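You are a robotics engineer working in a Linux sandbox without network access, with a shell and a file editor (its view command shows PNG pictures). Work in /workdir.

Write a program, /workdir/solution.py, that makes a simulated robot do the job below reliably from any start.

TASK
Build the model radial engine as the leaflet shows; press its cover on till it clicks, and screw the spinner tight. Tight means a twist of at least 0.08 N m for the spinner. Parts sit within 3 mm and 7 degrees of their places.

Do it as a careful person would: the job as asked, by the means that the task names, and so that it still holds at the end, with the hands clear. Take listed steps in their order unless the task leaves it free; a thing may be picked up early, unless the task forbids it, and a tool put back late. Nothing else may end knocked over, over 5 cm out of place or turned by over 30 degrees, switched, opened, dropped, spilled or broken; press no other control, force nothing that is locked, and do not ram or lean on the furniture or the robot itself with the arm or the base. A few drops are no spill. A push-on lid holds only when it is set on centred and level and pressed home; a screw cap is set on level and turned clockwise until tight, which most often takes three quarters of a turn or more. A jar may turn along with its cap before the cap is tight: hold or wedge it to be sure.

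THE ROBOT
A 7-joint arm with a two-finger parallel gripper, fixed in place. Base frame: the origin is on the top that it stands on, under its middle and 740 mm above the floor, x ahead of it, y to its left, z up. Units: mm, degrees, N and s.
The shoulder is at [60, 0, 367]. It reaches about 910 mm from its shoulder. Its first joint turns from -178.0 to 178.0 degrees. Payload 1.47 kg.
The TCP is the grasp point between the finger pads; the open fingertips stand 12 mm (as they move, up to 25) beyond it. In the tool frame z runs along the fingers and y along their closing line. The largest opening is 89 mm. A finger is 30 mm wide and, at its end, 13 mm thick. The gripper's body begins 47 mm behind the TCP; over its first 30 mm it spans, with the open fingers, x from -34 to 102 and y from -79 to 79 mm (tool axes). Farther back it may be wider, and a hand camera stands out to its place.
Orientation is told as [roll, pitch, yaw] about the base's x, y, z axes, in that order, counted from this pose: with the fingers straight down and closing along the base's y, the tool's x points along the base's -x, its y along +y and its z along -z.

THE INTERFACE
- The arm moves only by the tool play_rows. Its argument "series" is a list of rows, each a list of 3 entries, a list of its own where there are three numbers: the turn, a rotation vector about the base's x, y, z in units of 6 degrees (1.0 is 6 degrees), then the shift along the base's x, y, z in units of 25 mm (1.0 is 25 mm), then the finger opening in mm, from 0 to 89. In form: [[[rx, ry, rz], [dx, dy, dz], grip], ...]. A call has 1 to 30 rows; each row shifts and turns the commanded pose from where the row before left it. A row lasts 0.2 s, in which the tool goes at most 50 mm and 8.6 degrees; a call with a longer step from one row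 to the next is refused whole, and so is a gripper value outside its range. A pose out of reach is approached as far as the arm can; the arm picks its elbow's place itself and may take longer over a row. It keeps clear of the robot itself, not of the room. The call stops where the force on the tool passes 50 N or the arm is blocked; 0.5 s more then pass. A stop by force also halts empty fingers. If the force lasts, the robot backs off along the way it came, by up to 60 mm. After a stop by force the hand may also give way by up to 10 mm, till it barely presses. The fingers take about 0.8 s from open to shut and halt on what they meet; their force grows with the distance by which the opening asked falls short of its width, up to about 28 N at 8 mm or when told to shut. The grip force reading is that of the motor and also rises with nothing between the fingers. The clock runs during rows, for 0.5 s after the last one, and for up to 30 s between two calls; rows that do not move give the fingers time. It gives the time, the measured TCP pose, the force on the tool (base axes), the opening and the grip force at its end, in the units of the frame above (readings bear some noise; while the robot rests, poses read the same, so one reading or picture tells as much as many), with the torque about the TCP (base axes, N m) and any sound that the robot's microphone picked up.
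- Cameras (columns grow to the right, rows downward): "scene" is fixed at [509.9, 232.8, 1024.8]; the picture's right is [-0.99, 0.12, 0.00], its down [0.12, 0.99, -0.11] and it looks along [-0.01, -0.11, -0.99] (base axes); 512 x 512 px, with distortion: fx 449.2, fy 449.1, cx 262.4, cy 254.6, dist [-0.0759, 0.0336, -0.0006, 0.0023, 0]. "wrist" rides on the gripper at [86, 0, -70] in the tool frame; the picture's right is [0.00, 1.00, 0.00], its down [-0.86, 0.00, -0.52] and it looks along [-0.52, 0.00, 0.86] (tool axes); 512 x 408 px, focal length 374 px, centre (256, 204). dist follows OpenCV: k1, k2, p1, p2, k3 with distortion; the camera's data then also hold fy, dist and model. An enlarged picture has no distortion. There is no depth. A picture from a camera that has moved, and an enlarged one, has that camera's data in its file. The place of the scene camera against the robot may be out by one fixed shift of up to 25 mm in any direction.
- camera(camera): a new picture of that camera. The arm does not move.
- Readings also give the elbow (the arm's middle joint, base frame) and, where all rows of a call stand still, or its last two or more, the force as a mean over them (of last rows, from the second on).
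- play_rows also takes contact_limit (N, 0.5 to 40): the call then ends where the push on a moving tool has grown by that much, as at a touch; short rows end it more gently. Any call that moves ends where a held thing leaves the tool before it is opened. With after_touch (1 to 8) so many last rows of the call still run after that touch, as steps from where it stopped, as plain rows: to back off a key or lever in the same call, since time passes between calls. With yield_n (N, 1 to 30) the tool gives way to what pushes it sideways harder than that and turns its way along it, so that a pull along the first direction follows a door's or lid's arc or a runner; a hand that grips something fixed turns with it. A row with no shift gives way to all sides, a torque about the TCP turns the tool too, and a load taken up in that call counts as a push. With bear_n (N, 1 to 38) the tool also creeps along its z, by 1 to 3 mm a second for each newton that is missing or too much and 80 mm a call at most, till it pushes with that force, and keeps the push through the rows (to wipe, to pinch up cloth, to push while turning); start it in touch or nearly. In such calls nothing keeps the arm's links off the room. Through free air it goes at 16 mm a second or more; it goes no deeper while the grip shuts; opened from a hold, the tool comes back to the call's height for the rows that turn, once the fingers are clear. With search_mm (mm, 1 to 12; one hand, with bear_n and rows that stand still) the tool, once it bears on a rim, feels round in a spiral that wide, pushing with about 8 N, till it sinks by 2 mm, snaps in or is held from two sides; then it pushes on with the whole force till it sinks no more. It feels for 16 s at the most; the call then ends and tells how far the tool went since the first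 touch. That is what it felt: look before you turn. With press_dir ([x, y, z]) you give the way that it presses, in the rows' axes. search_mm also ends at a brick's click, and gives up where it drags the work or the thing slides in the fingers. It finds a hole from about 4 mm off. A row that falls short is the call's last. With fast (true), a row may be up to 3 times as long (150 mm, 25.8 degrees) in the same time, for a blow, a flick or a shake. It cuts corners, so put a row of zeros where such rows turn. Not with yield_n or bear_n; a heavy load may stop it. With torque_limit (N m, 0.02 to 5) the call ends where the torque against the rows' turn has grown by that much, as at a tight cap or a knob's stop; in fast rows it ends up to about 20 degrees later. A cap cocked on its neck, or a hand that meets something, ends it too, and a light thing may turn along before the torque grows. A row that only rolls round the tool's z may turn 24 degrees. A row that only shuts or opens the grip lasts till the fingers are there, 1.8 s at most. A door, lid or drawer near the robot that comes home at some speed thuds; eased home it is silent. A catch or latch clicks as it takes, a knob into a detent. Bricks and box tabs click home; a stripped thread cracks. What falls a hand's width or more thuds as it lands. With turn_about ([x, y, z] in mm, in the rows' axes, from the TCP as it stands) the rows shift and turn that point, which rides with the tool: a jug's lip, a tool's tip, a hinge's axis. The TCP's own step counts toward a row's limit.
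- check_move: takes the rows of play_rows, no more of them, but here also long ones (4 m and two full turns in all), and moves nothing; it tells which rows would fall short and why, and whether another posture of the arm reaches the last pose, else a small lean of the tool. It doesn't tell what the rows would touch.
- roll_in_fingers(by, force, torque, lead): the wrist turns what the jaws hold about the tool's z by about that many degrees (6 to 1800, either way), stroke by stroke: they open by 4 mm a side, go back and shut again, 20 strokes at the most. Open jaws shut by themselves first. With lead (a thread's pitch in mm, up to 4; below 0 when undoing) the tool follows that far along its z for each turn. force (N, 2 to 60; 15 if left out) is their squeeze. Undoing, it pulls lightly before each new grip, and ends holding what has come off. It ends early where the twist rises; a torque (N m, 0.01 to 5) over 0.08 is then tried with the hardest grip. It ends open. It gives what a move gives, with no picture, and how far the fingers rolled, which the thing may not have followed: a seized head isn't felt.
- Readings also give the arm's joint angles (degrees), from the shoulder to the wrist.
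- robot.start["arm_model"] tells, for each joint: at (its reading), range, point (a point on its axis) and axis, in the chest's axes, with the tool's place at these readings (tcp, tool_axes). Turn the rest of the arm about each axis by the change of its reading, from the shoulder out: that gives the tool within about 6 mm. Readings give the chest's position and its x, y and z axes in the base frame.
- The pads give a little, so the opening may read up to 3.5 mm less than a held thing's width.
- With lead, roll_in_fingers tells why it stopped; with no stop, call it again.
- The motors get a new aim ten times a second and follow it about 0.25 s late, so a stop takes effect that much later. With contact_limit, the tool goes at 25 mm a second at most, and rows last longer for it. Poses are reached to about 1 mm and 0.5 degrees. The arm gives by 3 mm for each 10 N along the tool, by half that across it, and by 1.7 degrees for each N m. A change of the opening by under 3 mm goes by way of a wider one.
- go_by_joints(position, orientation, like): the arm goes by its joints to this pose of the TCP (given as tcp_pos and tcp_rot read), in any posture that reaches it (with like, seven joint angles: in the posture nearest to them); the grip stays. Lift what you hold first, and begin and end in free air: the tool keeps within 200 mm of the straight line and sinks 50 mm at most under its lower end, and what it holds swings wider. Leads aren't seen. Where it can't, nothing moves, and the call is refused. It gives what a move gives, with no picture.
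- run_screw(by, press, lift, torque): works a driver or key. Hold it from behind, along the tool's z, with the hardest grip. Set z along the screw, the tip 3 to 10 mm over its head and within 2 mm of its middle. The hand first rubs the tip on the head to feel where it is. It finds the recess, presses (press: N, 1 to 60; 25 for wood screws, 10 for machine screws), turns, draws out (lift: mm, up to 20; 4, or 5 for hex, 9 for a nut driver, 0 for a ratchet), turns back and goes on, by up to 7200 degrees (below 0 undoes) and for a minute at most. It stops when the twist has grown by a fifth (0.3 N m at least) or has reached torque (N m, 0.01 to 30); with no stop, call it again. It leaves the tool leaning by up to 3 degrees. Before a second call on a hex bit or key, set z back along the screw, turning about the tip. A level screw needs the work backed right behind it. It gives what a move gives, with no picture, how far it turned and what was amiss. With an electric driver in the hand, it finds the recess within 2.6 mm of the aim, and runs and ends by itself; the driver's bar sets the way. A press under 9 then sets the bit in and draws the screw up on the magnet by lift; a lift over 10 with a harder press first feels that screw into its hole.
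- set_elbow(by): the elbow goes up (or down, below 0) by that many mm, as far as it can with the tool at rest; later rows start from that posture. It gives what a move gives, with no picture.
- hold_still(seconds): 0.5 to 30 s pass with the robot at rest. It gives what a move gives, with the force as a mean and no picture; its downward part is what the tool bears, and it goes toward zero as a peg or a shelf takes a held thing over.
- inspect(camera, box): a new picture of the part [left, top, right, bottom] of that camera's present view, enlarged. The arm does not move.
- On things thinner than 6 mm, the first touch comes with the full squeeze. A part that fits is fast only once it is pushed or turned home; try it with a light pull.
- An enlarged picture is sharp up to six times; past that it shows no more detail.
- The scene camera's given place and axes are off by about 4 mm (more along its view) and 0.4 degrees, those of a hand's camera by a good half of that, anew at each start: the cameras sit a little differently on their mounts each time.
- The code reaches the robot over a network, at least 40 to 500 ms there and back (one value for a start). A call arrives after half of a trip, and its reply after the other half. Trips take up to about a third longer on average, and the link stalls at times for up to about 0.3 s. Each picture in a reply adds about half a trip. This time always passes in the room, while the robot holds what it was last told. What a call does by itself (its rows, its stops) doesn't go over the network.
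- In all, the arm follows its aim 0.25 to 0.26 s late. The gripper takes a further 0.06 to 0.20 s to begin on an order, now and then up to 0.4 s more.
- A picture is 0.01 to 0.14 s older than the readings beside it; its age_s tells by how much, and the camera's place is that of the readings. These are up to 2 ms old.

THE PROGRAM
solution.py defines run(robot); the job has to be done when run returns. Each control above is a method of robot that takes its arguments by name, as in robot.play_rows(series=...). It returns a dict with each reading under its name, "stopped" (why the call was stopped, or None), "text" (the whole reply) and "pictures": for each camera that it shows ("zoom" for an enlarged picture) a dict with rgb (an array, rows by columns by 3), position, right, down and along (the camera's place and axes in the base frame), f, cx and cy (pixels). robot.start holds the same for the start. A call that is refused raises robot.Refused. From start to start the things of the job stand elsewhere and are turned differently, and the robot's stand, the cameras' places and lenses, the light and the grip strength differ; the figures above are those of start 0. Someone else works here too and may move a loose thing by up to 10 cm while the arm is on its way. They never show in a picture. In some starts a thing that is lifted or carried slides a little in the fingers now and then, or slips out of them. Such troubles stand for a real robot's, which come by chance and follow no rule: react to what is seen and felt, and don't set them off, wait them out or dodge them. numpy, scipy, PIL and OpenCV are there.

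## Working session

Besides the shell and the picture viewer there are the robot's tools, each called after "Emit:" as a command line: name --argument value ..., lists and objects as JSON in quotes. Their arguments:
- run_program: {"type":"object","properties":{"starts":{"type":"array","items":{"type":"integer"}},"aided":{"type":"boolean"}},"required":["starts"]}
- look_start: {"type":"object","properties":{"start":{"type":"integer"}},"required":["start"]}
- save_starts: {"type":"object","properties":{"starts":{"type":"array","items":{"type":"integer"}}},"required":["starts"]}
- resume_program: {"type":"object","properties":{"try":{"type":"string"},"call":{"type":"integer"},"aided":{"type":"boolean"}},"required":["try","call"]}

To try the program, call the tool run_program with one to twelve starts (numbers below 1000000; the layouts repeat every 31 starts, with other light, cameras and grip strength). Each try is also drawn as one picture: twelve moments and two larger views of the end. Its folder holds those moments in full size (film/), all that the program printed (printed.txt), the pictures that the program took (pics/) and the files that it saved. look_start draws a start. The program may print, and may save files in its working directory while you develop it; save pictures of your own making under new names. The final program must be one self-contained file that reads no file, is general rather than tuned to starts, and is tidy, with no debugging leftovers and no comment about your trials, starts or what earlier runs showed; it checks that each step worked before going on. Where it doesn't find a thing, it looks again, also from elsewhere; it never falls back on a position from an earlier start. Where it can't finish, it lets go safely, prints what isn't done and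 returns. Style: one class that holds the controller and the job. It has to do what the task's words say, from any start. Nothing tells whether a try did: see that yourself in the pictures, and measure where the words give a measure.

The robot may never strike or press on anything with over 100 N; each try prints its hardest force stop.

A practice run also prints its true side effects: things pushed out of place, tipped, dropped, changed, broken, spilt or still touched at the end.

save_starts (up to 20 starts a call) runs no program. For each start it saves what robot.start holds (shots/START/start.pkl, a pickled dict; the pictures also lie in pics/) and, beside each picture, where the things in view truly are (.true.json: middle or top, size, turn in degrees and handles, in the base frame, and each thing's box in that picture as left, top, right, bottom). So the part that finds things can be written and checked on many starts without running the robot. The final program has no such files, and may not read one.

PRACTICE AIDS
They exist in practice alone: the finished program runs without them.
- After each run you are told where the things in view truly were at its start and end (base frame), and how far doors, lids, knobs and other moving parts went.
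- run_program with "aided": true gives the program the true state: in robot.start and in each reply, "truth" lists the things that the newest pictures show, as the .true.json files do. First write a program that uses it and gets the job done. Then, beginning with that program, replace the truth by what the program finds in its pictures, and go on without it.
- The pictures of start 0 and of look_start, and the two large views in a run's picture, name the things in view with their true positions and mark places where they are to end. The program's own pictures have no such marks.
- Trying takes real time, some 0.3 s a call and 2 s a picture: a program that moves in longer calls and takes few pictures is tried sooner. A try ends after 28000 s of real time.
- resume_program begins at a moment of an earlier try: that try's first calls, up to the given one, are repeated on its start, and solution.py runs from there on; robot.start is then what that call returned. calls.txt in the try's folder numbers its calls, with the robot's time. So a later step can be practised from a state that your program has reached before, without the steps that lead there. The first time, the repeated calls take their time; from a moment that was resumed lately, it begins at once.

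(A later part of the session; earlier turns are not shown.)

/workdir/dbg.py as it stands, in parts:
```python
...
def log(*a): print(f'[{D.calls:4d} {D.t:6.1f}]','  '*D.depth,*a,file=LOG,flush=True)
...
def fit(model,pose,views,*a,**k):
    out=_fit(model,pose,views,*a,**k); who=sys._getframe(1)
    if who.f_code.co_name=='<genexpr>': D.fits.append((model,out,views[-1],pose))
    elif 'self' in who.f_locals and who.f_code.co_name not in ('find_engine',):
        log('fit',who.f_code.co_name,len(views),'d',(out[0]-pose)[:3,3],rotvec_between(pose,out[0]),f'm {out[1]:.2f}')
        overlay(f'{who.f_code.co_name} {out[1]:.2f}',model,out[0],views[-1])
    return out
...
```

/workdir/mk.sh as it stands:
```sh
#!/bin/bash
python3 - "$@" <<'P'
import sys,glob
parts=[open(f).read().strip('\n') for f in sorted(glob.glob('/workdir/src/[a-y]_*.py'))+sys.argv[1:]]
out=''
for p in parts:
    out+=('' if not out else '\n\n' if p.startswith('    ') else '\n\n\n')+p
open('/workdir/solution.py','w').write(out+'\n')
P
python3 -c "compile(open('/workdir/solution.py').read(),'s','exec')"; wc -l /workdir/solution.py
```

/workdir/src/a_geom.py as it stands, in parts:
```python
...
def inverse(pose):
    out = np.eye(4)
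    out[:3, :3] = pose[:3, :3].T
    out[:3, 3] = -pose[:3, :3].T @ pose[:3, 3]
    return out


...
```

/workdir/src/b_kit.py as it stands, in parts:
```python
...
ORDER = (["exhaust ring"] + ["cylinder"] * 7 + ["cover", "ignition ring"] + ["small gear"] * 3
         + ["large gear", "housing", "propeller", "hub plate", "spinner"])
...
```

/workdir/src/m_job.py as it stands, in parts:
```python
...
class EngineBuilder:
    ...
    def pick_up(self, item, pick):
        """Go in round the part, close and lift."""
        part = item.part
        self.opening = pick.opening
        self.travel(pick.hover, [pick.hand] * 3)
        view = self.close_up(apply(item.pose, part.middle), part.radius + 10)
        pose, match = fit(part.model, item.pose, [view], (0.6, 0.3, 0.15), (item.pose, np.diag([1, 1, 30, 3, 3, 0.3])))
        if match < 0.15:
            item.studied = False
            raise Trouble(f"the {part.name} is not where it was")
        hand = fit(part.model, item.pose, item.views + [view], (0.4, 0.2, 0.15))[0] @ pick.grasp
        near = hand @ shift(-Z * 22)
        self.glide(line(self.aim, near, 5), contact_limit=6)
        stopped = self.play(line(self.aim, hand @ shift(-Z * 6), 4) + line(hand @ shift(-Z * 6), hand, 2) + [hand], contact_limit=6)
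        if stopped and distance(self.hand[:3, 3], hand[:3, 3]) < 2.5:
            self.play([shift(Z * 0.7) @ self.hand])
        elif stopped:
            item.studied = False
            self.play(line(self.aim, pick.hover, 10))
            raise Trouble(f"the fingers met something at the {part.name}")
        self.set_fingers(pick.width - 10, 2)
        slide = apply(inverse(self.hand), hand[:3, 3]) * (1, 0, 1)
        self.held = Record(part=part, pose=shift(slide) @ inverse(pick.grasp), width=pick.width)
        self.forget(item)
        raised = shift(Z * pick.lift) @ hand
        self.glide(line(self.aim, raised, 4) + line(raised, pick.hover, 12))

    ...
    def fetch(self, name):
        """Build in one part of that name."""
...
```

```bash
cd /workdir && cat src/c_vision.py src/e_find.py
```

```text
# ---------------------------------------------------------------- fitting shapes to pictures

UPRIGHT = np.diag([0, 0, 1e4, 1e4, 1e4, 0])


def make_view(picture, error=np.zeros(6), hiding=None):
    """A picture with its camera; error is the camera's shift and turn on its mount, hiding the fingers."""
    axes = np.array([picture["right"], picture["down"], picture["along"]], float)
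    u, _, vt = np.linalg.svd(axes)
    axes = u @ vt
    tone = np.sqrt(np.asarray(picture["rgb"], np.float32) + 8) * 16
    return Record(picture=picture, rgb=np.asarray(picture["rgb"], np.uint8), hiding=hiding,
                  tone=cv2.GaussianBlur(tone, (0, 0), 0.8), f=float(picture["f"]),
                  centre=np.array([picture["cx"], picture["cy"]], float) - 0.5,
                  eye=picture["position"] + error[:3] @ axes, axes=turn(error[3:])[:3, :3] @ axes)


def project(view, points):
    local = (points - view.eye) @ view.axes.T
    return local[..., :2] / np.maximum(local[..., 2:], 1.0) * view.f + view.centre


def pixels(image, uv):
    uv = np.asarray(uv, np.float32)
    return cv2.remap(image, uv[..., 0], uv[..., 1], cv2.INTER_LINEAR, borderMode=cv2.BORDER_REPLICATE)


def hidden(eye, points, triangles, slack=0.4):
    """Which points lie behind one of the triangles, seen from eye."""
    a, b, c = (triangles - eye).transpose(1, 0, 2)
    normal = np.cross(b - a, c - a)
    depth = np.sum(normal * a, axis=1)
    front = depth < 0
    a, b, c = a[front], b[front], c[front]
    rays = (points - eye).astype(np.float32)
    hit = rays @ np.cross(a, b).T.astype(np.float32) <= 0
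    hit &= rays @ np.cross(b, c).T.astype(np.float32) <= 0
    hit &= rays @ np.cross(c, a).T.astype(np.float32) <= 0
    i, j = np.nonzero(hit)
    facing = np.minimum(np.sum(rays[i] * normal[front][j], axis=1), -1e-9)
    ahead = (1 - depth[front][j] / facing) * np.linalg.norm(rays[i], axis=1) > slack
    return np.bincount(i[ahead], minlength=len(points)) > 0


def outline(model, eye, exact=True):
    """Indices of the edge samples that show from eye, which is given in the model's frame."""
    facing = np.einsum("nij,nj->ni", model.normals, unit(eye - model.points))
    rim = facing[:, 0] * facing[:, 1] < 0
    index = np.nonzero(np.where(model.sharp, facing.max(1) > 0.03, rim))[0]
    return index[~hidden(eye, model.points[index], model.triangles)] if exact else index


def find_edges(model, pose, view, reach):
    """For each edge sample in sight: the steps of colour within reach (mm) across its edge."""
    index = outline(model, apply(inverse(pose), view.eye))
    points = apply(pose, model.points[index])
    uv = project(view, points)
    along = project(view, points + 0.1 * model.tangents[index] @ pose[:3, :3].T) - uv
    scale = view.f / distance(pose[:3, 3], view.eye)
    keep = np.all((uv > 3) & (uv < np.array(view.rgb.shape[1::-1]) - 4), axis=1)
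    keep &= np.linalg.norm(along, axis=1) > 0.02 * scale
    if view.hiding is not None and keep.any():
        keep &= ~hidden(view.eye, points, view.hiding)
    if keep.sum() < 5:
        return None
    index, uv, along = index[keep], uv[keep], unit(along[keep])
    across = along[:, ::-1] * (1, -1)
    steps = np.arange(-np.ceil(reach * scale) - 3, np.ceil(reach * scale) + 4)
    line = uv[:, None] + steps[:, None] * across[:, None]
    strip = np.array([pixels(view.tone, line + k * along[:, None]) for k in (-2, 0, 2)])
    slope = np.linalg.norm(strip.mean(0)[:, 2:] - strip.mean(0)[:, :-2], axis=2) / 2
    skew = np.linalg.norm(strip[2] - strip[0], axis=2)[:, 1:-1] / 4
    left, mid, right = slope[:, :-2], slope[:, 1:-1], slope[:, 2:]
    strength = mid ** 2 / (mid ** 2 + 36 + 12 * skew[:, 1:-1] ** 2) * ((mid > left) & (mid >= right))
    offsets = steps[2:-2] + np.clip((left - right) / np.minimum(2 * (left + right - 2 * mid), -1e-6), -0.5, 0.5)
    best = np.argsort(-strength, axis=1)[:, :8]
    return Record(points=model.points[index], uv=uv, across=across, scale=scale,
                  offsets=np.take_along_axis(offsets, best, 1), strength=np.take_along_axis(strength, best, 1))


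def edge_terms(edges, pose, view, sigma):
    """Misses (mm), weights, world points and the misses' gradients for one view's edges."""
    points = apply(pose, edges.points)
    now = np.sum((project(view, points) - edges.uv) * edges.across, axis=1)
    gaps = (edges.offsets - now[:, None]) / edges.scale
    sigma = max(sigma, 0.7 / edges.scale)
    pull = edges.strength * np.exp(-0.5 * (gaps / sigma) ** 2)
    miss = np.sum(pull ** 2 * gaps, axis=1) / (np.sum(pull ** 2, axis=1) + 1e-12)
    local = (points - view.eye) @ view.axes.T
    gradient = np.c_[edges.across, -np.sum(edges.across * local[:, :2], axis=1) / local[:, 2]]
    gradient *= view.f / edges.scale / local[:, 2:]
    return miss, pull.max(1), points, gradient @ view.axes


def nudged(pose, step):
    return shift(step[:3]) @ turn(step[3:], pose[:3, 3]) @ pose


def fit(model, pose, views, sigmas=(1.2, 0.6, 0.3, 0.15), prior=None):
    """Pull a pose onto the pictures' edges. prior: (pose, 6 x 6 information). Gives pose and match (0 to 1)."""
    match = 0.0
    for sigma in sigmas:
        seen = [(e, v) for v in views if (e := find_edges(model, pose, v, 3 * sigma)) is not None]
        if not seen:
            return pose, 0.0
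        for _ in range(5):
            miss, weight, points, gradient = map(np.concatenate, zip(*[edge_terms(e, pose, v, sigma) for e, v in seen]))
            rows = np.c_[gradient, np.radians(np.cross(points - pose[:3, 3], gradient))]
            trust = weight / (4 * sigma) ** 2
            lhs, rhs = rows.T @ (rows * trust[:, None]) + np.diag([0.02] * 3 + [0.01] * 3), rows.T @ (trust * miss)
            if prior is not None:
                lhs += prior[1]
                rhs += prior[1] @ np.r_[prior[0][:3, 3] - pose[:3, 3], rotvec_between(pose, prior[0])]
            pose = nudged(pose, 1.3 * np.linalg.solve(lhs, rhs))
        match = float(weight.mean())
    return pose, match


def calibrate(model, pose, pictures, error, sigmas=(1.5, 0.8, 0.4, 0.2, 0.12)):
    """Fit an upright model at a known height together with the hand camera's mounting error."""
    free = [0, 1, 5, 6, 7, 8, 9, 10, 11]
    belief = np.r_[np.zeros(6), np.full(3, 1 / 3.0 ** 2), np.full(3, 1 / 0.25 ** 2)]
    for sigma in sigmas:
        edges = [find_edges(model, pose, make_view(p, error), 3 * sigma) for p in pictures]
        for _ in range(5):
            lhs, rhs, weights = np.diag(belief + 1e-3), -belief * np.r_[np.zeros(6), error], []
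            for seen, picture in zip(edges, pictures):
                if seen is None:
                    continue
                view = make_view(picture, error)
                miss, weight, points, gradient = edge_terms(seen, pose, view, sigma)
                rows = np.c_[gradient, np.radians(np.cross(points - pose[:3, 3], gradient)), -gradient @ view.axes.T,
                             np.radians(np.cross(points - view.eye, gradient)) @ view.axes.T]
                trust = weight / (6 * sigma) ** 2
                lhs += rows.T @ (rows * trust[:, None])
                rhs += rows.T @ (trust * miss)
                weights.append(weight)
            step = np.zeros(12)
            step[free] = 1.3 * np.linalg.solve(lhs[np.ix_(free, free)], rhs[free])
            pose, error = nudged(pose, step[:6]), error + step[6:]
    return pose, error, float(np.concatenate(weights).mean()) if weights else 0.0


def plane_picture(view, frame, xs, ys, image=None):
    """The picture laid onto the plane z = 0 of frame (rows along ys), and where the camera saw that plane."""
    points = apply(frame, np.dstack([*np.meshgrid(xs, ys), np.zeros((len(ys), len(xs)))]))
    uv = project(view, points)
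    inside = np.all((uv >= 0) & (uv <= np.array(view.rgb.shape[1::-1]) - 1), axis=2)
    return pixels(view.rgb if image is None else image, uv), inside & ((points - view.eye) @ view.axes[2] > 0)


def edge_maps(view, centre, half, cell):
    """On the level plane through centre: how near each cell is to an edge of each of twelve directions."""
    steps = np.arange(-half, half + 1) * cell
    blur = max(0.4 * cell * view.f / distance(centre, view.eye), 0.3)
    flat, inside = plane_picture(view, shift(centre), steps, steps, cv2.GaussianBlur(view.tone, (0, 0), blur))
    gx, gy = cv2.Sobel(flat, cv2.CV_32F, 1, 0) / 8, cv2.Sobel(flat, cv2.CV_32F, 0, 1) / 8
    xx, yy, xy = np.sum(gx * gx, 2), np.sum(gy * gy, 2), np.sum(gx * gy, 2)
    energy, normal = xx + yy, 0.5 * np.arctan2(2 * xy, xx - yy)
    strength = energy / (energy + 50) * ndimage.binary_erosion(inside, iterations=2)
    maps = [strength * np.cos(normal - np.pi * (k / 12 + 0.5)) ** 12 for k in range(12)]
    return np.array([cv2.GaussianBlur(cv2.dilate(m.astype(np.float32), np.ones((3, 3))), (0, 0), 1.0) for m in maps])


def search(model, guesses, views, centre, span, cell, keep=6):
    """Slide each guessed pose over a level square of +-span; gives the poses that cover most edges."""
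    size = np.linalg.norm(apply(guesses[0], model.points) - centre, axis=1).max()
    reach, half = int(span / cell), int((span + 1.4 * size + 8) / cell)
    windows = [np.lib.stride_tricks.sliding_window_view(edge_maps(v, centre, half, cell), (2 * reach + 1,) * 2, (1, 2))
               for v in views]
    found = []
    for guess in guesses:
        total, count = np.zeros((2 * reach + 1,) * 2, np.float32), 0
        for view, window in zip(views, windows):
            index = outline(model, apply(inverse(guess), view.eye))
            points = apply(guess, model.points[index])
            ends = np.array([points, points + model.tangents[index] @ guess[:3, :3].T]) - view.eye
            ends = (view.eye + ends * (centre[2] - view.eye[2]) / ends[..., 2:] - centre)[..., :2] / cell
            way = ends[1] - ends[0]
            bins = np.rint(np.arctan2(way[:, 1], way[:, 0]) * 12 / np.pi).astype(int) % 12
            column, row = np.clip(np.rint(ends[0]).astype(int) + half - reach, 0, 2 * (half - reach)).T
            total += window[bins, row, column].sum(0)
            count += len(index)
        row, column = np.unravel_index(total.argmax(), total.shape)
        found.append((total.max() / max(count, 1), shift((column - reach) * cell, (row - reach) * cell, 0) @ guess))
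    return [pose for _, pose in sorted(found, key=lambda entry: -entry[0])[:keep]]


def greenness(rgb):
    red, green, blue = np.moveaxis(rgb.astype(np.float32), -1, 0)
    return (green - red - 2 * np.maximum(blue - 1.15 * green, 0)) / (red + green + 10)


def find_mat(views):
    """The engine's frame, roughly and up to a half turn, from the green mat round it; and how well that fits."""
    steps = np.arange(-1100, 1101, 5.0)
    votes = np.zeros((len(steps),) * 2, np.float32)
    for view in views:
        flat, inside = plane_picture(view, shift(0, 0, MAT_TOP), steps, steps, cv2.blur(view.rgb, (3, 3)))
        votes = np.where(inside & (greenness(flat) > 0.1), 1, np.where(inside & (votes == 0), -1, votes)).astype(np.float32)
    grid = np.dstack([*np.meshgrid(*[np.arange(-400, 401, 5.0)] * 2), np.zeros((161, 161))])
    best = (-1.0, np.eye(4))
    for yaw in range(0, 360, 3):
        x, y, _ = np.moveaxis(apply(turn(-Z * yaw), grid), -1, 0)
        outside = np.maximum.reduce([MAT_X[0] - x, x - MAT_X[1], MAT_Y[0] - y, y - MAT_Y[1]])
        stencil = np.where((outside < 0) & (np.maximum(abs(x), abs(y)) > 61), 1.0, -1.0 * (outside < 40))
        score = cv2.filter2D(votes, -1, stencil.astype(np.float32), borderType=cv2.BORDER_CONSTANT) / np.abs(stencil).sum()
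        row, column = np.unravel_index(score.argmax(), score.shape)
        if score.max() > best[0]:
            best = (float(score.max()), shift(steps[column], steps[row], MAT_TOP) @ turn(Z * yaw))
    return best[1], best[0]


# ---------------------------------------------------------------- finding loose parts
# Plans are pictures of the mat's plane with 1 mm cells; columns run along the mat's x, rows along its y.

PLAN_X, PLAN_Y = np.arange(-200.0, 330.0), np.arange(-410.0, 410.0)
PLAN = np.dstack([*np.meshgrid(PLAN_X, PLAN_Y), np.zeros((len(PLAN_Y), len(PLAN_X)))])


def off_mat(points):
    """How far points, given in the mat's frame, lie outside the mat (below 0: inside)."""
    x, y = points[..., 0], points[..., 1]
    return np.maximum.reduce([MAT_X[0] - x, x - MAT_X[1], MAT_Y[0] - y, y - MAT_Y[1]])


def ramp(value, low, high):
    return np.clip((value - low) / (high - low), 0, 1).astype(np.float32)


def backdrop(tone, zone):
    """The slowly changing colour that most of the zone has."""
    small, zone = tone[::4, ::4], zone[::4, ::4]
    colour = plain = np.median(small[zone], axis=0) if zone.any() else np.zeros(3, np.float32)
    for _ in range(6):
        change = small - colour
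        weight = (zone & (np.abs(change.mean(2)) < 0.13) & (change.std(2) < 0.035)).astype(np.float32)
        colour = ((cv2.GaussianBlur(small * weight[..., None], (0, 0), 4) + 1e-4 * plain)
                  / (cv2.GaussianBlur(weight, (0, 0), 4)[..., None] + 1e-4))
    return cv2.resize(colour.astype(np.float32), tone.shape[1::-1])


def make_plan(views, mat):
    """Maps of the plan: which view shows a cell best, and how much the cell stands out from mat and table."""
    rgb, odd = np.zeros(PLAN.shape, np.float32), np.zeros(PLAN.shape[:2], np.float32)
    source, margin, outside = np.zeros(odd.shape, int), np.zeros(odd.shape), off_mat(PLAN)
    for number, view in enumerate(views):
        flat, inside = plane_picture(view, mat, PLAN_X, PLAN_Y)
        tone = np.log(cv2.medianBlur(flat, 5).astype(np.float32) + 20)
        strange = np.ones(odd.shape, np.float32)
        for zone, near, limit in ((outside < -3, outside < 5, 0.5), ((outside > 3) & (outside < 45), outside > -5, 0.3)):
            change = tone - backdrop(tone, zone & inside)
            strange[near] = np.minimum(strange, ramp(np.abs(change.mean(2)) + 2.5 * change.std(2), limit / 2, limit))[near]
        depth = ndimage.distance_transform_edt(np.pad(inside, 1))[1:-1, 1:-1]
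        better = depth > margin
        rgb[better], odd[better], source[better], margin[better] = flat[better], strange[better], number, depth[better]
    light, window = np.log(rgb.mean(2) + 20), np.ones((7, 7))
    busy = ramp(cv2.dilate(light, window) - cv2.erode(light, window), 0.2, 0.5)
    red, green, blue = np.moveaxis(cv2.blur(rgb, (3, 3)) + 5, -1, 0)
    solid = np.where(abs(outside) < 4, cv2.morphologyEx(odd, cv2.MORPH_OPEN, np.ones((4, 4))), odd)
    solid[:, odd.mean(0) > 0.85] = 0
    return Record(source=source, odd=odd, cues={
        "solid": solid, "busy": cv2.morphologyEx(solid * busy, cv2.MORPH_CLOSE, np.ones((3, 3))),
        "warm": solid * ramp(red / blue, 1.35, 1.7), "red": solid * ramp(red / green, 1.5, 2.0),
        "blue": solid * ramp(blue / green, 1.15, 1.35), "pale": solid * ramp(np.minimum(red, blue), 60, 100)})


def find_leaflet(plan, mat):
    """The leaflet's frame: under the middle of its lower edge, with x pointing the way it leans."""
    grid = np.dstack([*np.meshgrid(np.arange(-100, 101.0), np.arange(-250, 251.0)), np.zeros((501, 201))])
    marks = cv2.morphologyEx(plan.odd, cv2.MORPH_CLOSE, np.ones((9, 9))) * (PLAN_X > MAT_X[1] + 5)
    best = (-1.0, None)
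    for yaw in range(-16, 17):
        x, y, _ = np.moveaxis(apply(turn(-Z * yaw), grid), -1, 0)
        stencil = np.where((x > 0) & (abs(y) < LEAFLET_HALF), 1.0, -1.0) * ((abs(x) < 20) & (abs(y) < LEAFLET_HALF + 25))
        score = cv2.filter2D(marks, -1, stencil.astype(np.float32), borderType=cv2.BORDER_CONSTANT) / (40 * LEAFLET_HALF)
        cell = np.unravel_index(score.argmax(), score.shape)
        if score.max() > best[0]:
            best = (score.max(), mat @ shift(PLAN[cell] - Z * MAT_TOP) @ turn(Z * yaw))
    return best[1] if best[0] > 0.4 else None


def shadow_on_plan(points, view, mat):
    """The plan's cells (column, row) at which a view shows these points."""
    eye, points = apply(inverse(mat), view.eye), apply(inverse(mat), points)
    return (eye + (points - eye) * eye[2] / (eye[2] - points[..., 2:]))[..., :2] - PLAN[0, 0, :2]


def painted(size, triangles):
    mask = np.zeros(size, np.uint8)
    for corners in np.rint(triangles * 8).astype(np.int32):
        cv2.fillConvexPoly(mask, corners, 1, shift=3)
    return mask


def spots(cue, part, count):
    """The places (cell, turn in degrees) where the part's top view covers most of the cue and little lies round it."""
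    half = int(part.radius) + 8
    yaws = np.arange(0, 180, 300 / part.radius) if part.period in (180, 360) else [0]
    scores = []
    for yaw in yaws:
        inner = painted((2 * half + 1,) * 2, apply(turn(Z * yaw), part.rough.triangles)[..., :2] + half)
        outer = cv2.dilate(inner, np.ones((15, 15))) - cv2.dilate(inner, np.ones((7, 7)))
        scores.append(cv2.filter2D(cue, -1, inner / inner.sum() - 0.7 * outer / outer.sum(), borderType=cv2.BORDER_CONSTANT))
    score = np.max(scores, axis=0) * (off_mat(PLAN) < 90)
    found = []
    while len(found) < count and score.max() > 0.2:
        cell = np.unravel_index(score.argmax(), score.shape)
        found.append((cell, yaws[np.argmax([s[cell] for s in scores])], float(score[cell])))
        cv2.circle(score, (int(cell[1]), int(cell[0])), int(np.clip(part.radius, 14, 24)), 0, -1)
    return found


def sunk(part, pose, mat):
    """How far the part reaches below the mat or the table (below 0: it is above them)."""
    points = apply(inverse(mat) @ pose, part.model.points)
    return float(np.max(np.minimum(-off_mat(points) * 3, 0).clip(-MAT_TOP) - points[:, 2]))


def resting_poses(part, place, eye, mat, yaw=None):
    """Ways for a part that is seen at place from eye to lie on the mat, on the table or across the mat's edge."""
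    local = apply(inverse(mat), place)
    outside = off_mat(local)
    outward = unit([off_mat(local + d) - off_mat(local - d) for d in (8 * X, 8 * Y)] + [0]) @ mat[:3, :3].T
    stances = [(0, MAT_TOP + height) for height in {0, part.raised} if outside < 10] + [(0, 0)] * int(outside > -5)
    if -8 < outside < part.radius + 8:
        stances += [(part.tilt * share, 0) for share in (0.3, 0.55, 0.8, 1)]
    step = np.clip(200 / part.radius, 2, 15)
    poses = []
    for rest in part.rests:
        rolled = not part.period and abs(rest[2, 2]) < 0.5
        yaws = np.arange(0, 360 if rolled else part.period or 1, step)
        if yaw is not None:
            yaws = yaws[abs(wrap(yaws - yaw, 180)) < 2.1 * step]
        for spin, (tilt, floor) in itertools.product(yaws, stances):
            if not (rolled and tilt):
                pose = shift(place) @ turn(np.cross(Z, outward) * tilt) @ turn(Z * spin) @ rest @ shift(-part.middle)
                rise = floor - apply(pose, part.rough.points)[:, 2].min()
                poses.append(shift((eye - place) / (eye - place)[2] * rise) @ pose)
    return poses


def locate(part, place, views, mat, yaw=None, span=9, keep=4):
    """The best pose of a lying part near place in these views, and its match."""
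    guesses = resting_poses(part, place, views[0].eye, mat, yaw)
    centre = apply(guesses[0], part.middle)
    cell = np.clip(part.radius / 25, 0.7, 1.2)
    belief = np.diag([0, 0, 1, 0.1, 0.1, 0]) if len(views) == 1 else np.diag([0, 0, 0.1, 0.01, 0.01, 0])
    fits = [fit(part.model, pose, views, prior=(pose, belief)) for pose in search(part.rough, guesses, views, centre, span, cell, keep)]
    return max(fits, key=lambda entry: entry[1] - 0.01 * abs(sunk(part, entry[0], mat) + part.raised))


def find_parts(views, plan, mat, known, wanted):
    """Loose parts in the survey's views. known: (pose, shape) of other things; wanted: (part, count) pairs."""
    free = np.ones(plan.odd.shape, np.float32)

    def explain(pose, model):
        cell = np.clip(np.rint(apply(inverse(mat), pose[:3, 3]) - PLAN[0, 0]).astype(int)[1::-1], 0, np.array(free.shape) - 1)
        triangles = shadow_on_plan(apply(pose, model.triangles), views[plan.source[tuple(cell)]], mat)
        free[cv2.dilate(painted(free.shape, triangles), np.ones((7, 7))) > 0] = 0

    for pose, model in known:
        explain(pose, model)
    items = []
    for part, count in wanted:
        found = []
        for cell, yaw, score in spots(plan.cues[part.cue] * free, part, count + (5 if part.radius < 15 else 2)):
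            yaw = yaw + heading(mat[:3, 0]) if part.name in ("cylinder", "propeller") else None
            pose, match = locate(part, apply(mat, PLAN[cell]), [views[plan.source[cell]]], mat, yaw)
            found.append(Record(part=part, pose=pose, match=match, score=score, studied=False))
        found.sort(key=lambda item: 0.25 * (item.pose[2, 2] < 0.5) - item.match - item.score)
        chosen = []
        for item in found:
            middle = apply(item.pose, part.middle)
            if len(chosen) < count and all(distance(middle, apply(other.pose, part.middle)) > min(part.radius, 20) for other in chosen):
                explain(item.pose, part.model)
                chosen.append(item)
        items += chosen
    return items
```

```bash
cd /workdir && cat src/f_grasp.py dbg.py mkd.py main1.py lg.sh
```

```text
# ---------------------------------------------------------------- choosing grasps


def pinch(centre, yaws, width, depths, cost=0.0, offsets=(0, -5, 5, -9, 9), roll=0):
    """Ways to pinch a part at centre, along its y turned by each yaw. depths: how far the fingertips may reach past
    centre, best first; offsets: where centre may lie across the pads."""
    return [Record(frame=shift(centre) @ turn(Z * yaw) @ turn(X * roll), width=width, depths=depths, offsets=offsets, cost=cost)
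            for yaw in yaws]


def pinches_of(name):
    """The pinches of a part, leaving out those that its symmetry repeats."""
    both = (0, 180)

    def wall(radius, height, width, depths):
        return [p for a in range(0, 180, 15) for p in pinch(level(a) * radius + Z * height, (a - 90, a + 90), width, depths, 1.0, (0,))]

    def gear(width):
        faces = [p for roll in (90, -90) for p in pinch(Z * 5, (0,), 10.0, (width / 2 - 2, 2), 1.0, roll=roll)]
        return pinch(Z * 5, (0,), width, (3.3, 1.8, 0.3, -1.2)) + faces

    if name == "exhaust ring":
        return pinch((57, 0, 6), both, 12.0, (4.3, 2.8, 1.3), 0.0, (-6, 6, -9, 9, 0)) + wall(40.2, 6, 11.3, (4.3, 2.8, 1.3))
    if name == "ignition ring":
        return (pinch(Z * 4, range(-50, 51, 10), 76.0, (2.6, 1.4, 0.4, -1), offsets=(0, -5, 5, -9, 9, -12, 12))
                + pinch((47, 0, 6), both, 12.4, (4.3, 2.8, 1.3), 0.8, (-8, 8, -11, 11)) + wall(33.4, 4.5, 9.2, (2.6, 1.4)))
    if name == "cylinder":
        barrel = [p for yaw, cost in ((0, 0.0), (180, 0.4)) for p in pinch((5, 0, 10), (yaw,), 19.9, (7, 5.5, 4, 2.5), cost, (0, -3, 3, -7, 7))]
        return (barrel + pinch((16, 0, 11), both, 19.9, (5, 2.5), 2.0, (-9, 9))
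                + pinch((0.2, 0, 13), (90, 270), 54.4, (10, 7, 4, 1), 1.0, (0, -4, 4, -8, 8))
                + [p for roll in (90, -90) for p in pinch((5, 0, 10.5), both, 21.0, (7, 4, 2), 1.5, (0, -5, 5, -9, 9), roll)])
    if name == "cover":
        return (pinch(Z * 6, range(0, 120, 15), 59.7, (2.7, 1.5, 0.3))
                + pinch((PIN_CIRCLE, 0, 17), range(0, 360, 30), 5.1, (5, 3), 2.0, (0, -9, 9)))
    if name == "housing":
        return pinch(Z * 7, (0,), 58.8, (4.5, 3, 1.5, 0))
    if name == "propeller":
        return pinch(Z * 5.5, (0, -12, 12), 23.9, (3.8, 2.3, 0.8))
    if name == "hub plate":
        return pinch(Z * 2, (0,), 25.8, (1.0, 0.4))
    if name == "spinner":
        return pinch(Z * 7, (0,), 25.9, (5.3, 3.8, 2.3))
    return gear(13.5 if name == "small gear" else 18.3)


def grasps_of(name, model):
    """A part's grasps in which the fingers meet it only at the pinch: the hand's pose in the part's frame, the width
    between the pads, and a cost."""
    found = []
    pitches = np.array([turn(Y * pitch) @ FINGERS_DOWN for pitch in range(0, 360, 10)])
    for way in pinches_of(name):
        for (rank, depth), (order, offset) in itertools.product(enumerate(way.depths), enumerate(way.offsets)):
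            poses = way.frame @ pitches @ shift(-offset, 0, depth - fingertip(way.width))
            x, y, z = np.moveaxis(spread(np.linalg.inv(poses), model.points), -1, 0)
            fouling = (abs(x) < 16) & (z < fingertip(way.width) + 0.8) & (abs(abs(y) - way.width / 2 - 9.7) < 9.2)
            fouling |= (abs(x) < 30) & (z < -44)
            found += [(pose, way.width, way.cost + 0.25 * rank + 0.3 * ((order + 1) // 2)) for pose in poses[~fouling.any(1)]]
    poses, widths, costs = map(np.array, zip(*found))
    return Record(poses=poses, widths=widths, costs=costs)


def margin_maps(heights):
    return [widened(heights, by) for by in (1, 3, 6)]


def squeeze_cost(maps, hands, width, gap, overhang=False):
    """How hemmed in the hand is, with its fingers opened by gap; infinite where it would touch something."""
    points = hand_points(round(width), round(min(width + gap, FULL_OPENING)))
    cost = np.where(clearance(maps[0], spread(hands, points[:240]), overhang) < 0.7, np.inf, 0.0)
    for heights, extra in zip(maps, (np.inf, 1.2, 0.3)):
        open_ = np.nonzero(cost < np.inf)[0]
        cost[open_] += np.where(hand_clearance(heights, hands[open_], points, overhang) < 0.7, extra, 0.0)
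    return cost


def approach_of(part, pose, hand, pick, room):
    """Where the hand waits before it goes in along its fingers: clear of the robot's stand, also with the part."""
    shutting = hand_points(round(pick.width), round(pick.opening))
    points = np.vstack([shutting, apply(inverse(hand) @ pose, part.rough.points)])
    for back, lift in itertools.product((45, 70, 95, 30), (LIFT, 6)):
        hover = shift(Z * lift) @ hand @ shift(-Z * back)
        way = np.array(line(hand @ shift(-Z * 8), hover, 10) + [shift(Z * lift) @ hand])
        if (strain(hover) < np.inf and hand_clearance(room.all[2], hover, points) > 3
                and hand_clearance(room.rest[0], way, shutting, True).min() > 0):
            return hover, lift
    return None, 0


def picks(part, pose, room):
    """The grasps that the arm can take on a lying part, about cheapest first."""
    grasps = part.grasps
    hands = (pose @ part.turns[:, None] @ grasps.poses).reshape(-1, 4, 4)
    index = np.nonzero((hands[:, 2, 2] < -0.4) & (abs(hands[:, 2, 1]) < 0.6))[0]
    least = grasps.costs[index % len(grasps.costs)] + strain(hands[index])
    order = np.argsort(least)[:np.isfinite(least).sum()]
    for first in range(0, len(order), 60):
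        batch, bound = index[order[first:first + 60]], least[order[first:first + 60]]
        styles, found = batch % len(grasps.costs), []
        for width in np.unique(grasps.widths[styles]):
            same = np.nonzero(grasps.widths[styles] == width)[0]
            squeeze = np.array([squeeze_cost(room.rest, hands[batch[same]], width, gap, True) + extra for gap, extra in ((11, 0), (6, 0.6), (3.5, 1.5))])
            found += [Record(style=styles[k], grasp=grasps.poses[styles[k]], hand=hands[batch[k]], width=width, least=bound[0],
                             opening=min(width + (11, 6, 3.5)[costs.argmin()], FULL_OPENING), cost=bound[k] + costs.min())
                      for k, costs in zip(same, squeeze.T) if costs.min() < np.inf]
        yield from sorted(found, key=lambda pick: pick.cost)


def best_berth(berths, costs, pick, maps, bound=np.inf):
    """The best of these poses for letting go of a part that is held as in pick, if it costs less than bound."""
    hands, best = berths @ pick.grasp, (bound, None)
    least = costs + strain(hands) + np.where(strain(shift(Z * 70) @ hands) < np.inf, 0, np.inf)
    order = np.argsort(least)
    for first in range(0, len(order), 24):
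        batch = order[first:first + 24]
        batch = batch[least[batch] < best[0]]
        if not len(batch):
            break
        total = least[batch] + squeeze_cost(maps, hands[batch], pick.width, RELEASE)
        if total.min() < best[0]:
            best = (total.min(), berths[batch[total.argmin()]])
    return best if best[1] is not None else (np.inf, None)


def direct_plans(part, pose, seats, room):
    """Ways to take a lying part straight to one of its seats, the best first."""
    plans = []
    for pick in picks(part, pose, room) if pose[2, 2] > 0.3 else ():
        plans.sort(key=lambda plan: plan.cost)
        while plans and plans[0].cost <= pick.least + 0.2:
            yield plans.pop(0)
        if pick.style not in room.seating:
            room.seating[pick.style] = best_berth(seats.poses, seats.costs, pick, room.rest)
        cost, seat = room.seating[pick.style]
        if seat is not None:
            plans.append(Record(pick=pick, berth=seat, final=True, cost=pick.cost + 2 * cost))
    yield from sorted(plans, key=lambda plan: plan.cost)


def free_spots(part, heights, mat):
    """A few well separated places on the mat with most room round them, at an easy reach."""
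    cells = apply(mat, PLAN[::4, ::4])
    column, row = np.moveaxis(np.clip(np.rint(cells[..., :2]).astype(int) + 1000, 0, 1999), -1, 0)
    room = 4 * ndimage.distance_transform_edt(heights[row, column] < MAT_TOP + 1)
    reach = np.linalg.norm((cells - SHOULDER)[..., :2], axis=2)
    score = np.minimum(room - part.radius, 45) - 0.15 * np.maximum(abs(reach - 480) - 120, 0)
    score[(room < 12) | (off_mat(PLAN[::4, ::4]) > -min(part.radius, 35) - 15)] = -np.inf
    found = []
    while len(found) < 5 and score.max() > -np.inf:
        found.append(cells[np.unravel_index(score.argmax(), score.shape)])
        score[np.linalg.norm(cells - found[-1], axis=2) < 70] = -np.inf
    return found


def staging_poses(part, rest, room, mat):
    """Poses (with a cost) in which a part lies on the mat in the way of rest, clear of everything."""
    lying = shift(-apply(rest, part.middle)) @ rest
    lying = shift(-Z * apply(lying, part.model.points)[:, 2].min()) @ lying
    places = free_spots(part, room.rest[0], mat)
    poses = np.array([shift(place) @ turn(Z * yaw) @ lying for place in places for yaw in range(0, 360, 15)]).reshape(-1, 4, 4)
    free = clearance(room.rest[2], spread(poses, part.rough.points)) > -0.5
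    return poses[free], np.repeat(np.arange(len(places)) * 0.15, 24)[free]


def staging_plans(part, pose, seats, room, mat):
    """Ways to set a part down in the open, nearer to upright. It may be let go tilted as long as it falls the right way."""
    lean, plans, tried = angle(pose[:3, 2], Z), [], set()
    lyings = [(rest, angle(rest[:3, 2], Z)) for rest in part.rests]
    lyings = [(rest, left, *staging_poses(part, rest, room, mat)) for rest, left in lyings if left < min(lean + 40, 100)]
    for pick in picks(part, pose, room):
        if plans and pick.least + 3 > min(plan.cost for plan in plans) + 0.5:
            break
        if pick.style in tried:
            continue
        tried.add(pick.style)
        for rest, left, poses, costs in lyings:
            axis = pick.grasp[:3, 1]
            if abs((rest[:3, :3] @ axis)[2]) > 0.1 or not len(poses):
                continue
            for tilt in np.arange(-3, 4) / 3 * (part.topple if left < 1 else 10):
                tilted = turn(axis * tilt, part.middle)
                if (rest @ tilted @ pick.grasp)[2, 2] > -0.4:
                    continue
                rise = apply(rest, part.model.points)[:, 2].min() - apply(rest @ tilted, part.model.points)[:, 2].min()
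                extra = 3 + left / 15 + (tilt / 20) ** 2
                bound = min([plan.cost + 0.5 for plan in plans] + [np.inf]) - pick.cost
                cost, berth = best_berth(shift(Z * rise) @ poses @ tilted, costs + extra, pick, room.rest, bound)
                if berth is not None:
                    plans.append(Record(pick=pick, berth=berth, final=False, cost=pick.cost + cost,
                                        settled=shift(-Z * rise) @ berth @ inverse(tilted)))
    plans = sorted(plans, key=lambda plan: plan.cost)[:8]
    for plan in plans:
        sequel = next(direct_plans(part, plan.settled, seats, room), None)
        plan.cost += 6 if sequel is None else min(sequel.cost, 6)
    return sorted(plans, key=lambda plan: plan.cost)


def plans_for(item, seats, heights, others, mat):
    """Ways to handle a lying part, the best first: straight to a seat, or by way of a better place on the mat."""
    room = Record(all=margin_maps(heights), rest=margin_maps(others), seating={})
    direct = direct_plans(item.part, item.pose, seats, room)

    def in_order():
        plan = next(direct, None)
        while plan is not None and plan.cost < 4:
            yield plan
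            plan = next(direct, None)
        late = [plan] + list(itertools.islice(direct, 20)) if plan is not None else []
        yield from sorted(late + staging_plans(item.part, item.pose, seats, room, mat), key=lambda entry: entry.cost)

    for plan in in_order():
        plan.pick.hover, plan.pick.lift = approach_of(item.part, item.pose, plan.pick.hand, plan.pick, room)
        if plan.pick.hover is not None:
            yield plan
import time, pickle, base64, traceback, sys
np.set_printoptions(precision=2,suppress=True,linewidth=170)
LOG=open('log.txt','w'); D=Record(calls=0,n=0,job=None,depth=0,t=0.0,fits=[])
def log(*a): print(f'[{D.calls:4d} {D.t:6.1f}]','  '*D.depth,*a,file=LOG,flush=True)
def ps(p): return f"{p[:3,3]} yaw {heading(p[:3,0]):.1f} tilt {angle(p[:3,2],Z):.1f}"
class Proxy:
    def __init__(s,r): s.r=r; s.start=r.start; s.Refused=r.Refused
    def __getattr__(s,name):
        f=getattr(s.r,name)
        def call(**k):
            D.calls+=1; r=f(**k); D.t=r.get('t') or D.t
            extra={a:b for a,b in k.items() if a!='series'}
            txt=[l for l in r['text'].split('\n') if l and not l.startswith(('t:','tcp_','ft_force','wrist_torque','width','gripper_force','joint angles','elbow','chest','joints allow'))]
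            if name=='check_move' and 'short' in r['text']: log('check',r['text'][:200])
            if name not in('inspect','check_move') and (sys._getframe(2).f_code.co_name in('lower_onto','press_cover','screw_spinner') or (extra and extra!={'contact_limit':6}) or r['stopped'] or 'sound' in r['text'] or D.verbose):
                log(name,len(k.get('series',[])),extra if name!='go_by_joints' else '','|',(r['stopped'] or '')[:40],'p',r['tcp_pos'],'F',r['ft_force'],'w',r['width'],' '.join(t for t in txt if not t.startswith('stopped in'))[:300])
            return r
        return call
D.verbose=False
def overlay(label,model,pose,view):
    im=view.rgb[:,:,::-1].copy()
    i=outline(model,apply(inverse(pose),view.eye)); P=apply(pose,model.points[i])
    if view.hiding is not None and len(P): P=P[~hidden(view.eye,P,view.hiding)]
    for u,v in project(view,P):
        if abs(u)<2000 and abs(v)<2000: cv2.circle(im,(int(u*16),int(v*16)),10,(0,255,255),-1,cv2.LINE_AA,4)
    cv2.putText(im,f'{D.calls} {label}',(4,16),0,0.55,(255,255,0),2)
    cv2.imwrite(f'ov{D.calls:04d}_{D.n%10}_{label.split()[0]}.jpg',im,[1,88]); D.n+=1
_fit,_locate=fit,locate
def fit(model,pose,views,*a,**k):
    out=_fit(model,pose,views,*a,**k); who=sys._getframe(1)
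    if who.f_code.co_name=='<genexpr>': D.fits.append((model,out,views[-1],pose))
    elif 'self' in who.f_locals and who.f_code.co_name not in ('find_engine',):
        log('fit',who.f_code.co_name,len(views),'d',(out[0]-pose)[:3,3],rotvec_between(pose,out[0]),f'm {out[1]:.2f}')
        overlay(f'{who.f_code.co_name} {out[1]:.2f}',model,out[0],views[-1])
    return out
def locate(part,place,views,*a,**k):
    out=_locate(part,place,views,*a,**k); who=sys._getframe(1)
    if 'self' in who.f_locals:
        log('locate',part.name,ps(out[0]),f'm {out[1]:.2f} off',apply(out[0],part.middle)-place,'sunk',round(sunk(part,out[0],D.job.mat),2))
        for v in views: overlay(f'study {out[1]:.2f}',part.model,out[0],v)
    return out
_plan=plans_for
def plans_for(item,*a,**k):
    t=time.time()
    for p in _plan(item,*a,**k):
        log('plan',item.part.name,'final' if p.final else 'STAGE',f'cost {p.cost:.1f} ({p.pick.cost:.1f}) w{p.pick.width} o{p.pick.opening-p.pick.width:.0f}',polar(p.pick.hand).round(),polar(p.berth@p.pick.grasp).round(),'tcp in part',p.pick.grasp[:3,3],'cam',p.pick.grasp[:3,0],f't{time.time()-t:.1f}')
        yield p
    log('plan',item.part.name,'NO MORE',ps(item.pose),f't{time.time()-t:.1f}')
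def pack(j):
    s={k:v for k,v in vars(j).items() if k not in ('robot','kit','case','reply','hand','loose','built','held','lens')}
    s['lens']={**j.lens,'rgb':j.lens['rgb'].shape}
    one=lambda i:{k:(v.name if k=='part' else v) for k,v in vars(i).items() if k not in('views','pick')}
    return dict(s=s,loose=[one(i) for i in j.loose],built=[one(i) for i in j.built],held=j.held and one(j.held),calls=D.calls)
def unpack(robot,st):
    j=EngineBuilder.__new__(EngineBuilder); j.robot=robot; j.kit=build_kit(); j.case=shape(crankcase_solids(),2.5)
    vars(j).update(st['s']); j.lens['rgb']=np.zeros(j.lens['rgb'],np.uint8); j.note(robot.start)
    one=lambda d:Record(**{**d,'part':j.kit[d['part']],'studied':False})
    j.loose=[one(d) for d in st['loose']]; j.built=[one(d) for d in st['built']]; j.held=st['held'] and one(st['held']); D.calls=st['calls']
    return j
def traced(name,save=False):
    f=getattr(EngineBuilder,name)
    def g(self,*a,**k):
        if save: pickle.dump(pack(self),open(f'state{D.calls:04d}.pkl','wb'))
        log('>',name,*[x if isinstance(x,(str,int,float)) else x.part.name if hasattr(x,'part') else '' for x in a]); D.depth+=1
        try: r=f(self,*a,**k)
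        except Exception as e: log('!!',name,repr(e)); raise
        finally: D.depth-=1
        if isinstance(r,(float,bool,np.floating,np.bool_,str)): log('<',name,r)
        if name=='check_seat' and D.fits:
            m,o,v,_=max(D.fits,key=lambda e:e[1][1]); overlay(f'seat {o[1]:.2f}',m,o[0],v); log('SEAT',ps(self.seen[0]),[round(e[1][1],2) for e in D.fits]); D.fits.clear()
        if name=='survey':
            for i in self.loose: log('   ',i.part.name,ps(i.pose),f'm {i.match:.2f}')
        if name=='pick_up': log('picked w',self.reply['width'],np.round(self.reply['joint angles']).astype(int))
        if name=='find_engine': log(ps(self.engine),self.camera_error)
        if name=='measure_held' and D.fits:
            for m,o,v,p in D.fits: log('hfit',(o[0]-p)[:3,3],rotvec_between(p,o[0]),f'{o[1]:.2f}')
            overlay(f'held {self.held.match:.2f}',m,self.hand@self.held.pose,v); D.fits.clear()
        if 0: log('held w',self.reply['width'],self.reply['gripper_force'],ps(self.hand@self.held.pose))
        return r
    setattr(EngineBuilder,name,g)
for n in TRACED:
    if hasattr(EngineBuilder,n): traced(n,n in SAVED)
def run(robot):
    t=time.time(); robot=Proxy(robot)
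    D.t=robot.start['t']
    j=D.job=unpack(robot,pickle.loads(base64.b64decode(STATE))) if STATE else EngineBuilder(robot)
    try: main(j)
    except Exception: log(traceback.format_exc()); print(traceback.format_exc()[-150:])
    print('built',len(j.built),'robot t',D.t,'real',round(time.time()-t),'calls',D.calls)
"""mkd.py main_file [state.pkl]: debug build"""
import sys,base64,subprocess
st=base64.b64encode(open(sys.argv[2],'rb').read()).decode() if len(sys.argv)>2 else ''
open('/tmp/head.py','w').write(f"STATE={st!r}\nTRACED='find_engine survey study pick_up measure_held refit_engine lower_onto let_go stage build_in press_cover screw_spinner check_seat fetch recover inspect_seat seat_part'.split()\nSAVED=('fetch','press_cover','screw_spinner','build_in')\n")
subprocess.run(['/workdir/mk.sh','/tmp/head.py',sys.argv[1],'/workdir/dbg.py'])
def main(j):
    if not STATE: j.find_engine(); j.survey()
    for name in ORDER[len(j.built):17]: j.fetch(name)
#!/bin/bash
# compact log view
grep -v '> \(let_go\|measure_held\|refit\|study\|lower\|check\|pick_up\|build_in\)\|< \(study\|refit\)' $(ls -d /workdir/runs/$1* | head -1)/log.txt | sed 's/  */ /g; s/play_rows//; s/.contact_limit.: /cl/; s/stopped in row \([0-9]*\): the force on the tool/STOP\1/; s/\[ /[/g; s/ \]/]/g' | cut -c1-${2:-230}
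```

```bash
cd /workdir && ls runs/018_start0 | head -30; ls runs/018_start0 | wc -l; tail -5 runs/018_start0/calls.txt | cut -c1-1500; grep -n "picked" runs/018_start0/log.txt
```

```text
calls.txt
film
film.png
log.txt
ov0027_0_study.jpg
ov0027_1_study.jpg
ov0030_2_pick_up.jpg
ov0030_3_pick_up.jpg
ov0037_4_held.jpg
ov0038_5_refit_engine.jpg
ov0051_6_refit_engine.jpg
ov0052_7_seat.jpg
ov0058_8_study.jpg
ov0058_9_study.jpg
ov0061_0_pick_up.jpg
ov0061_1_pick_up.jpg
ov0068_2_held.jpg
ov0069_3_refit_engine.jpg
ov0080_4_refit_engine.jpg
ov0081_5_seat.jpg
ov0087_6_study.jpg
ov0087_7_study.jpg
ov0090_8_pick_up.jpg
ov0090_9_pick_up.jpg
ov0097_0_held.jpg
ov0098_1_refit_engine.jpg
ov0109_2_refit_engine.jpg
ov0110_3_seat.jpg
ov0116_4_study.jpg
ov0116_5_study.jpg
92
261 412.9 s inspect
262 415.1 s check_move
263 416.6 s play_rows
264 416.8 s inspect
265 420.3 s play_rows
9:[  34   60.6]    picked w 13.9 [-21  55  22  76 -22  52  17]
37:[  65  104.5]    picked w 20.0 [  4  24  18 130 -14  28  43]
64:[  94  147.0]    picked w 19.9 [  8  26  22 131 -21  27  63]
90:[ 123  197.6]    picked w 20.0 [-12  10  37 155 -21  18 -78]
115:[ 151  240.5]    picked w 20.1 [-31   4  30 162 -10  15  38]
140:[ 180  288.7]    picked w 20.1 [ -9  -1  25 168   4  14  25]
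167:[ 210  334.3]    picked w 19.9 [  37   -2    2  169    2   13 -128]
194:[ 239  384.7]    picked w 19.8 [ 10 -11 -20 176 -25  23 -18]
```

```bash
cd /workdir && cat > main2.py <<'EOF'
def main(j):
    D.verbose=True
    item=[i for i in j.loose if i.part.name=='cover'][0]
    try: j.fetch('cover')
    finally: log(j.reply['text'])
    D.verbose=False
    for name in ORDER[9:17]: j.fetch(name)
EOF
python3 mkd.py main2.py runs/010_start0/state0021.pkl
```

```text
1492 /workdir/solution.py
```

Emit:
resume_program --try "010_start0" --call 21

```text
start 0: the program ran to its end; ended at 55 s after 10 calls; force stops 0; side effects: none; picture: runs/019_start0/film.png
truly, at the start (base frame, mm): exhaust ring middle [774.0, -77.0, 16.0], turned 169.0 degrees; finned cylinder middle [486.0, 175.0, 21.0], turned 170.0 degrees; finned cylinder middle [243.0, -38.0, 21.0], turned 33.0 degrees; finned cylinder middle [454.0, 235.0, 11.0], turned 164.0 degrees; finned cylinder middle [354.0, 166.0, 21.0], turned 123.0 degrees; finned cylinder middle [365.0, 10.0, 21.0], turned -29.0 degrees; finned cylinder middle [330.0, 72.0, 21.0], turned 167.0 degrees; finned cylinder middle [274.0, 170.0, 21.0], turned 166.0 degrees; ignition ring middle [594.0, 207.0, 16.0], turned -167.0 degrees; large gear middle [653.0, -113.0, 15.0], turned -135.0 degrees; small gear middle [407.0, 184.0, 15.0], turned 51.0 degrees; small gear middle [437.0, 132.0, 15.0], turned 147.0 degrees; small gear middle [673.0, -68.0, 15.0], turned -165.0 degrees; gear housing middle [683.0, 111.0, 22.0], turned 90.0 degrees; propeller middle [330.0, -87.0, 16.0], turned 180.0 degrees; hub plate middle [526.0, -65.0, 19.0], turned 180.0 degrees
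truly, at the end (base frame, mm): exhaust ring middle [774.0, -77.0, 16.0], turned 169.0 degrees; finned cylinder middle [486.0, 175.0, 21.0], turned 170.0 degrees; finned cylinder middle [454.0, 235.0, 11.0], turned 164.0 degrees; finned cylinder middle [354.0, 166.0, 21.0], turned 123.0 degrees; finned cylinder middle [365.0, 10.0, 21.0], turned -29.0 degrees; finned cylinder middle [330.0, 72.0, 21.0], turned 167.0 degrees; finned cylinder middle [274.0, 170.0, 21.0], turned 166.0 degrees; ignition ring middle [594.0, 207.0, 16.0], turned -167.0 degrees; large gear middle [653.0, -113.0, 15.0], turned -135.0 degrees; small gear middle [407.0, 184.0, 15.0], turned 51.0 degrees; small gear middle [437.0, 132.0, 15.0], turned 147.0 degrees; gear housing middle [683.0, 111.0, 22.0], turned 90.0 degrees; propeller middle [330.0, -87.0, 16.0], turned 180.0 degrees; hub plate middle [526.0, -65.0, 19.0], turned 180.0 degrees; crankcase cover middle [796.0, 46.0, 21.0], turned 65.0 degrees; spinner middle [609.0, -84.0, 24.0], turned -149.0 degrees
  File "solution.py", line 1022, in glide
    raise Trouble(f"the arm was stopped ({reason})")
<run_path>.Trouble: the arm was stopped (out of reach)

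built 0 robot t 55.2 real 15 calls 31
```

```bash
cd /workdir && ./lg.sh 019 600 | grep -v '^ \|^$' | tail -30
```

```text
[21 40.4] > fetch cover
[23 45.3]  10 {} | p [728.9, 40.0, 96.9] F [0.2, -0.3, 0.1] w 88.9 
[26 47.6]  5 {} | p [793.3, 46.6, 103.4] F [-0.3, -0.5, -0.5] w 88.9 
[27 47.6] locate cover [795.33 45.92 10.] yaw 35.3 tilt 0.0 m 0.58 off [-1.15 0.27 2.84] sunk 0.0
[27 47.6] plan cover final cost 2.0 (1.5) w59.7 o11 [738. 4. 39. 1. -20. 182.] [466. 9. 95. -3. -20. 171.] tcp in part [-1.09 -0.63 28.84] cam [-0.81 -0.47 0.34] t1.2
[29 51.4]  3 {} | p [778.9, 45.1, 94.2] F [0.4, -0.2, 1.3] w 70.9 
[30 51.4] fit pick_up 1 d [-0.03 -0.17 -0.17] [0.05 -0.14 -0.04] m 0.62
[30 51.4] fit pick_up 3 d [-0.01 -0.06 -0.12] [-0. -0. 0.05] m 0.56
[31 55.2]  19 {cl6} | p [791.8, 50.1, 70.0] F [-0.2, -1.3, 0.4] w 70.9 out of reach, approached as far as the arm can: row 13 (row 13: the arm is stretched; short by 3.0 mm and 7.0 degrees)
[31 55.2] !! pick_up Trouble('the arm was stopped (out of reach)')
[31 55.2] !! fetch Trouble('the arm was stopped (out of reach)')
[31 55.2] t: 55.2
tcp_pos: [791.8, 50.1, 70.0]
tcp_rot: [0.0, 19.8, 105.5]
ft_force: [-0.2, -1.3, 0.4]
wrist_torque: [0.02, -0.02, 0.0]
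width: 70.9
gripper_force: 0.1
joint angles: [10.6, 86.6, -4.6, 21.1, -15.9, 71.2, 89.9]
elbow: [348.9, 50.1, 330.7]
out of reach, approached as far as the arm can: row 13 (row 13: the arm is stretched; short by 3.0 mm and 7.0 degrees)
joints allow a turn about the tool's z of: [90.0, -270.0]
chest position: [0.2, -0.0, 367.1]
chest axes: [[1.0, 0.0001, 0.0], [-0.0001, 1.0, 0.0], [0.0, 0.0, 1.0]]
[31 55.2] Traceback (most recent call last):
<run_path>.Trouble: the arm was stopped (out of reach)
```

```bash
cd /workdir && python3 - <<'EOF'
s=open('src/m_job.py').read()
s=s.replace("hand = fit(part.model, item.pose, item.views + [view], (0.4, 0.2, 0.15))[0] @ pick.grasp","hand = fit(part.model, item.pose, item.views + [view], (0.4, 0.2, 0.15))[0] @ inverse(item.pose) @ pick.hand")
open('src/m_job.py','w').write(s)
EOF
cat > main2.py <<'EOF'
def main(j):
    for name in ORDER[8:17]: j.fetch(name)
EOF
python3 mkd.py main2.py runs/010_start0/state0021.pkl
```

```text
1487 /workdir/solution.py
```

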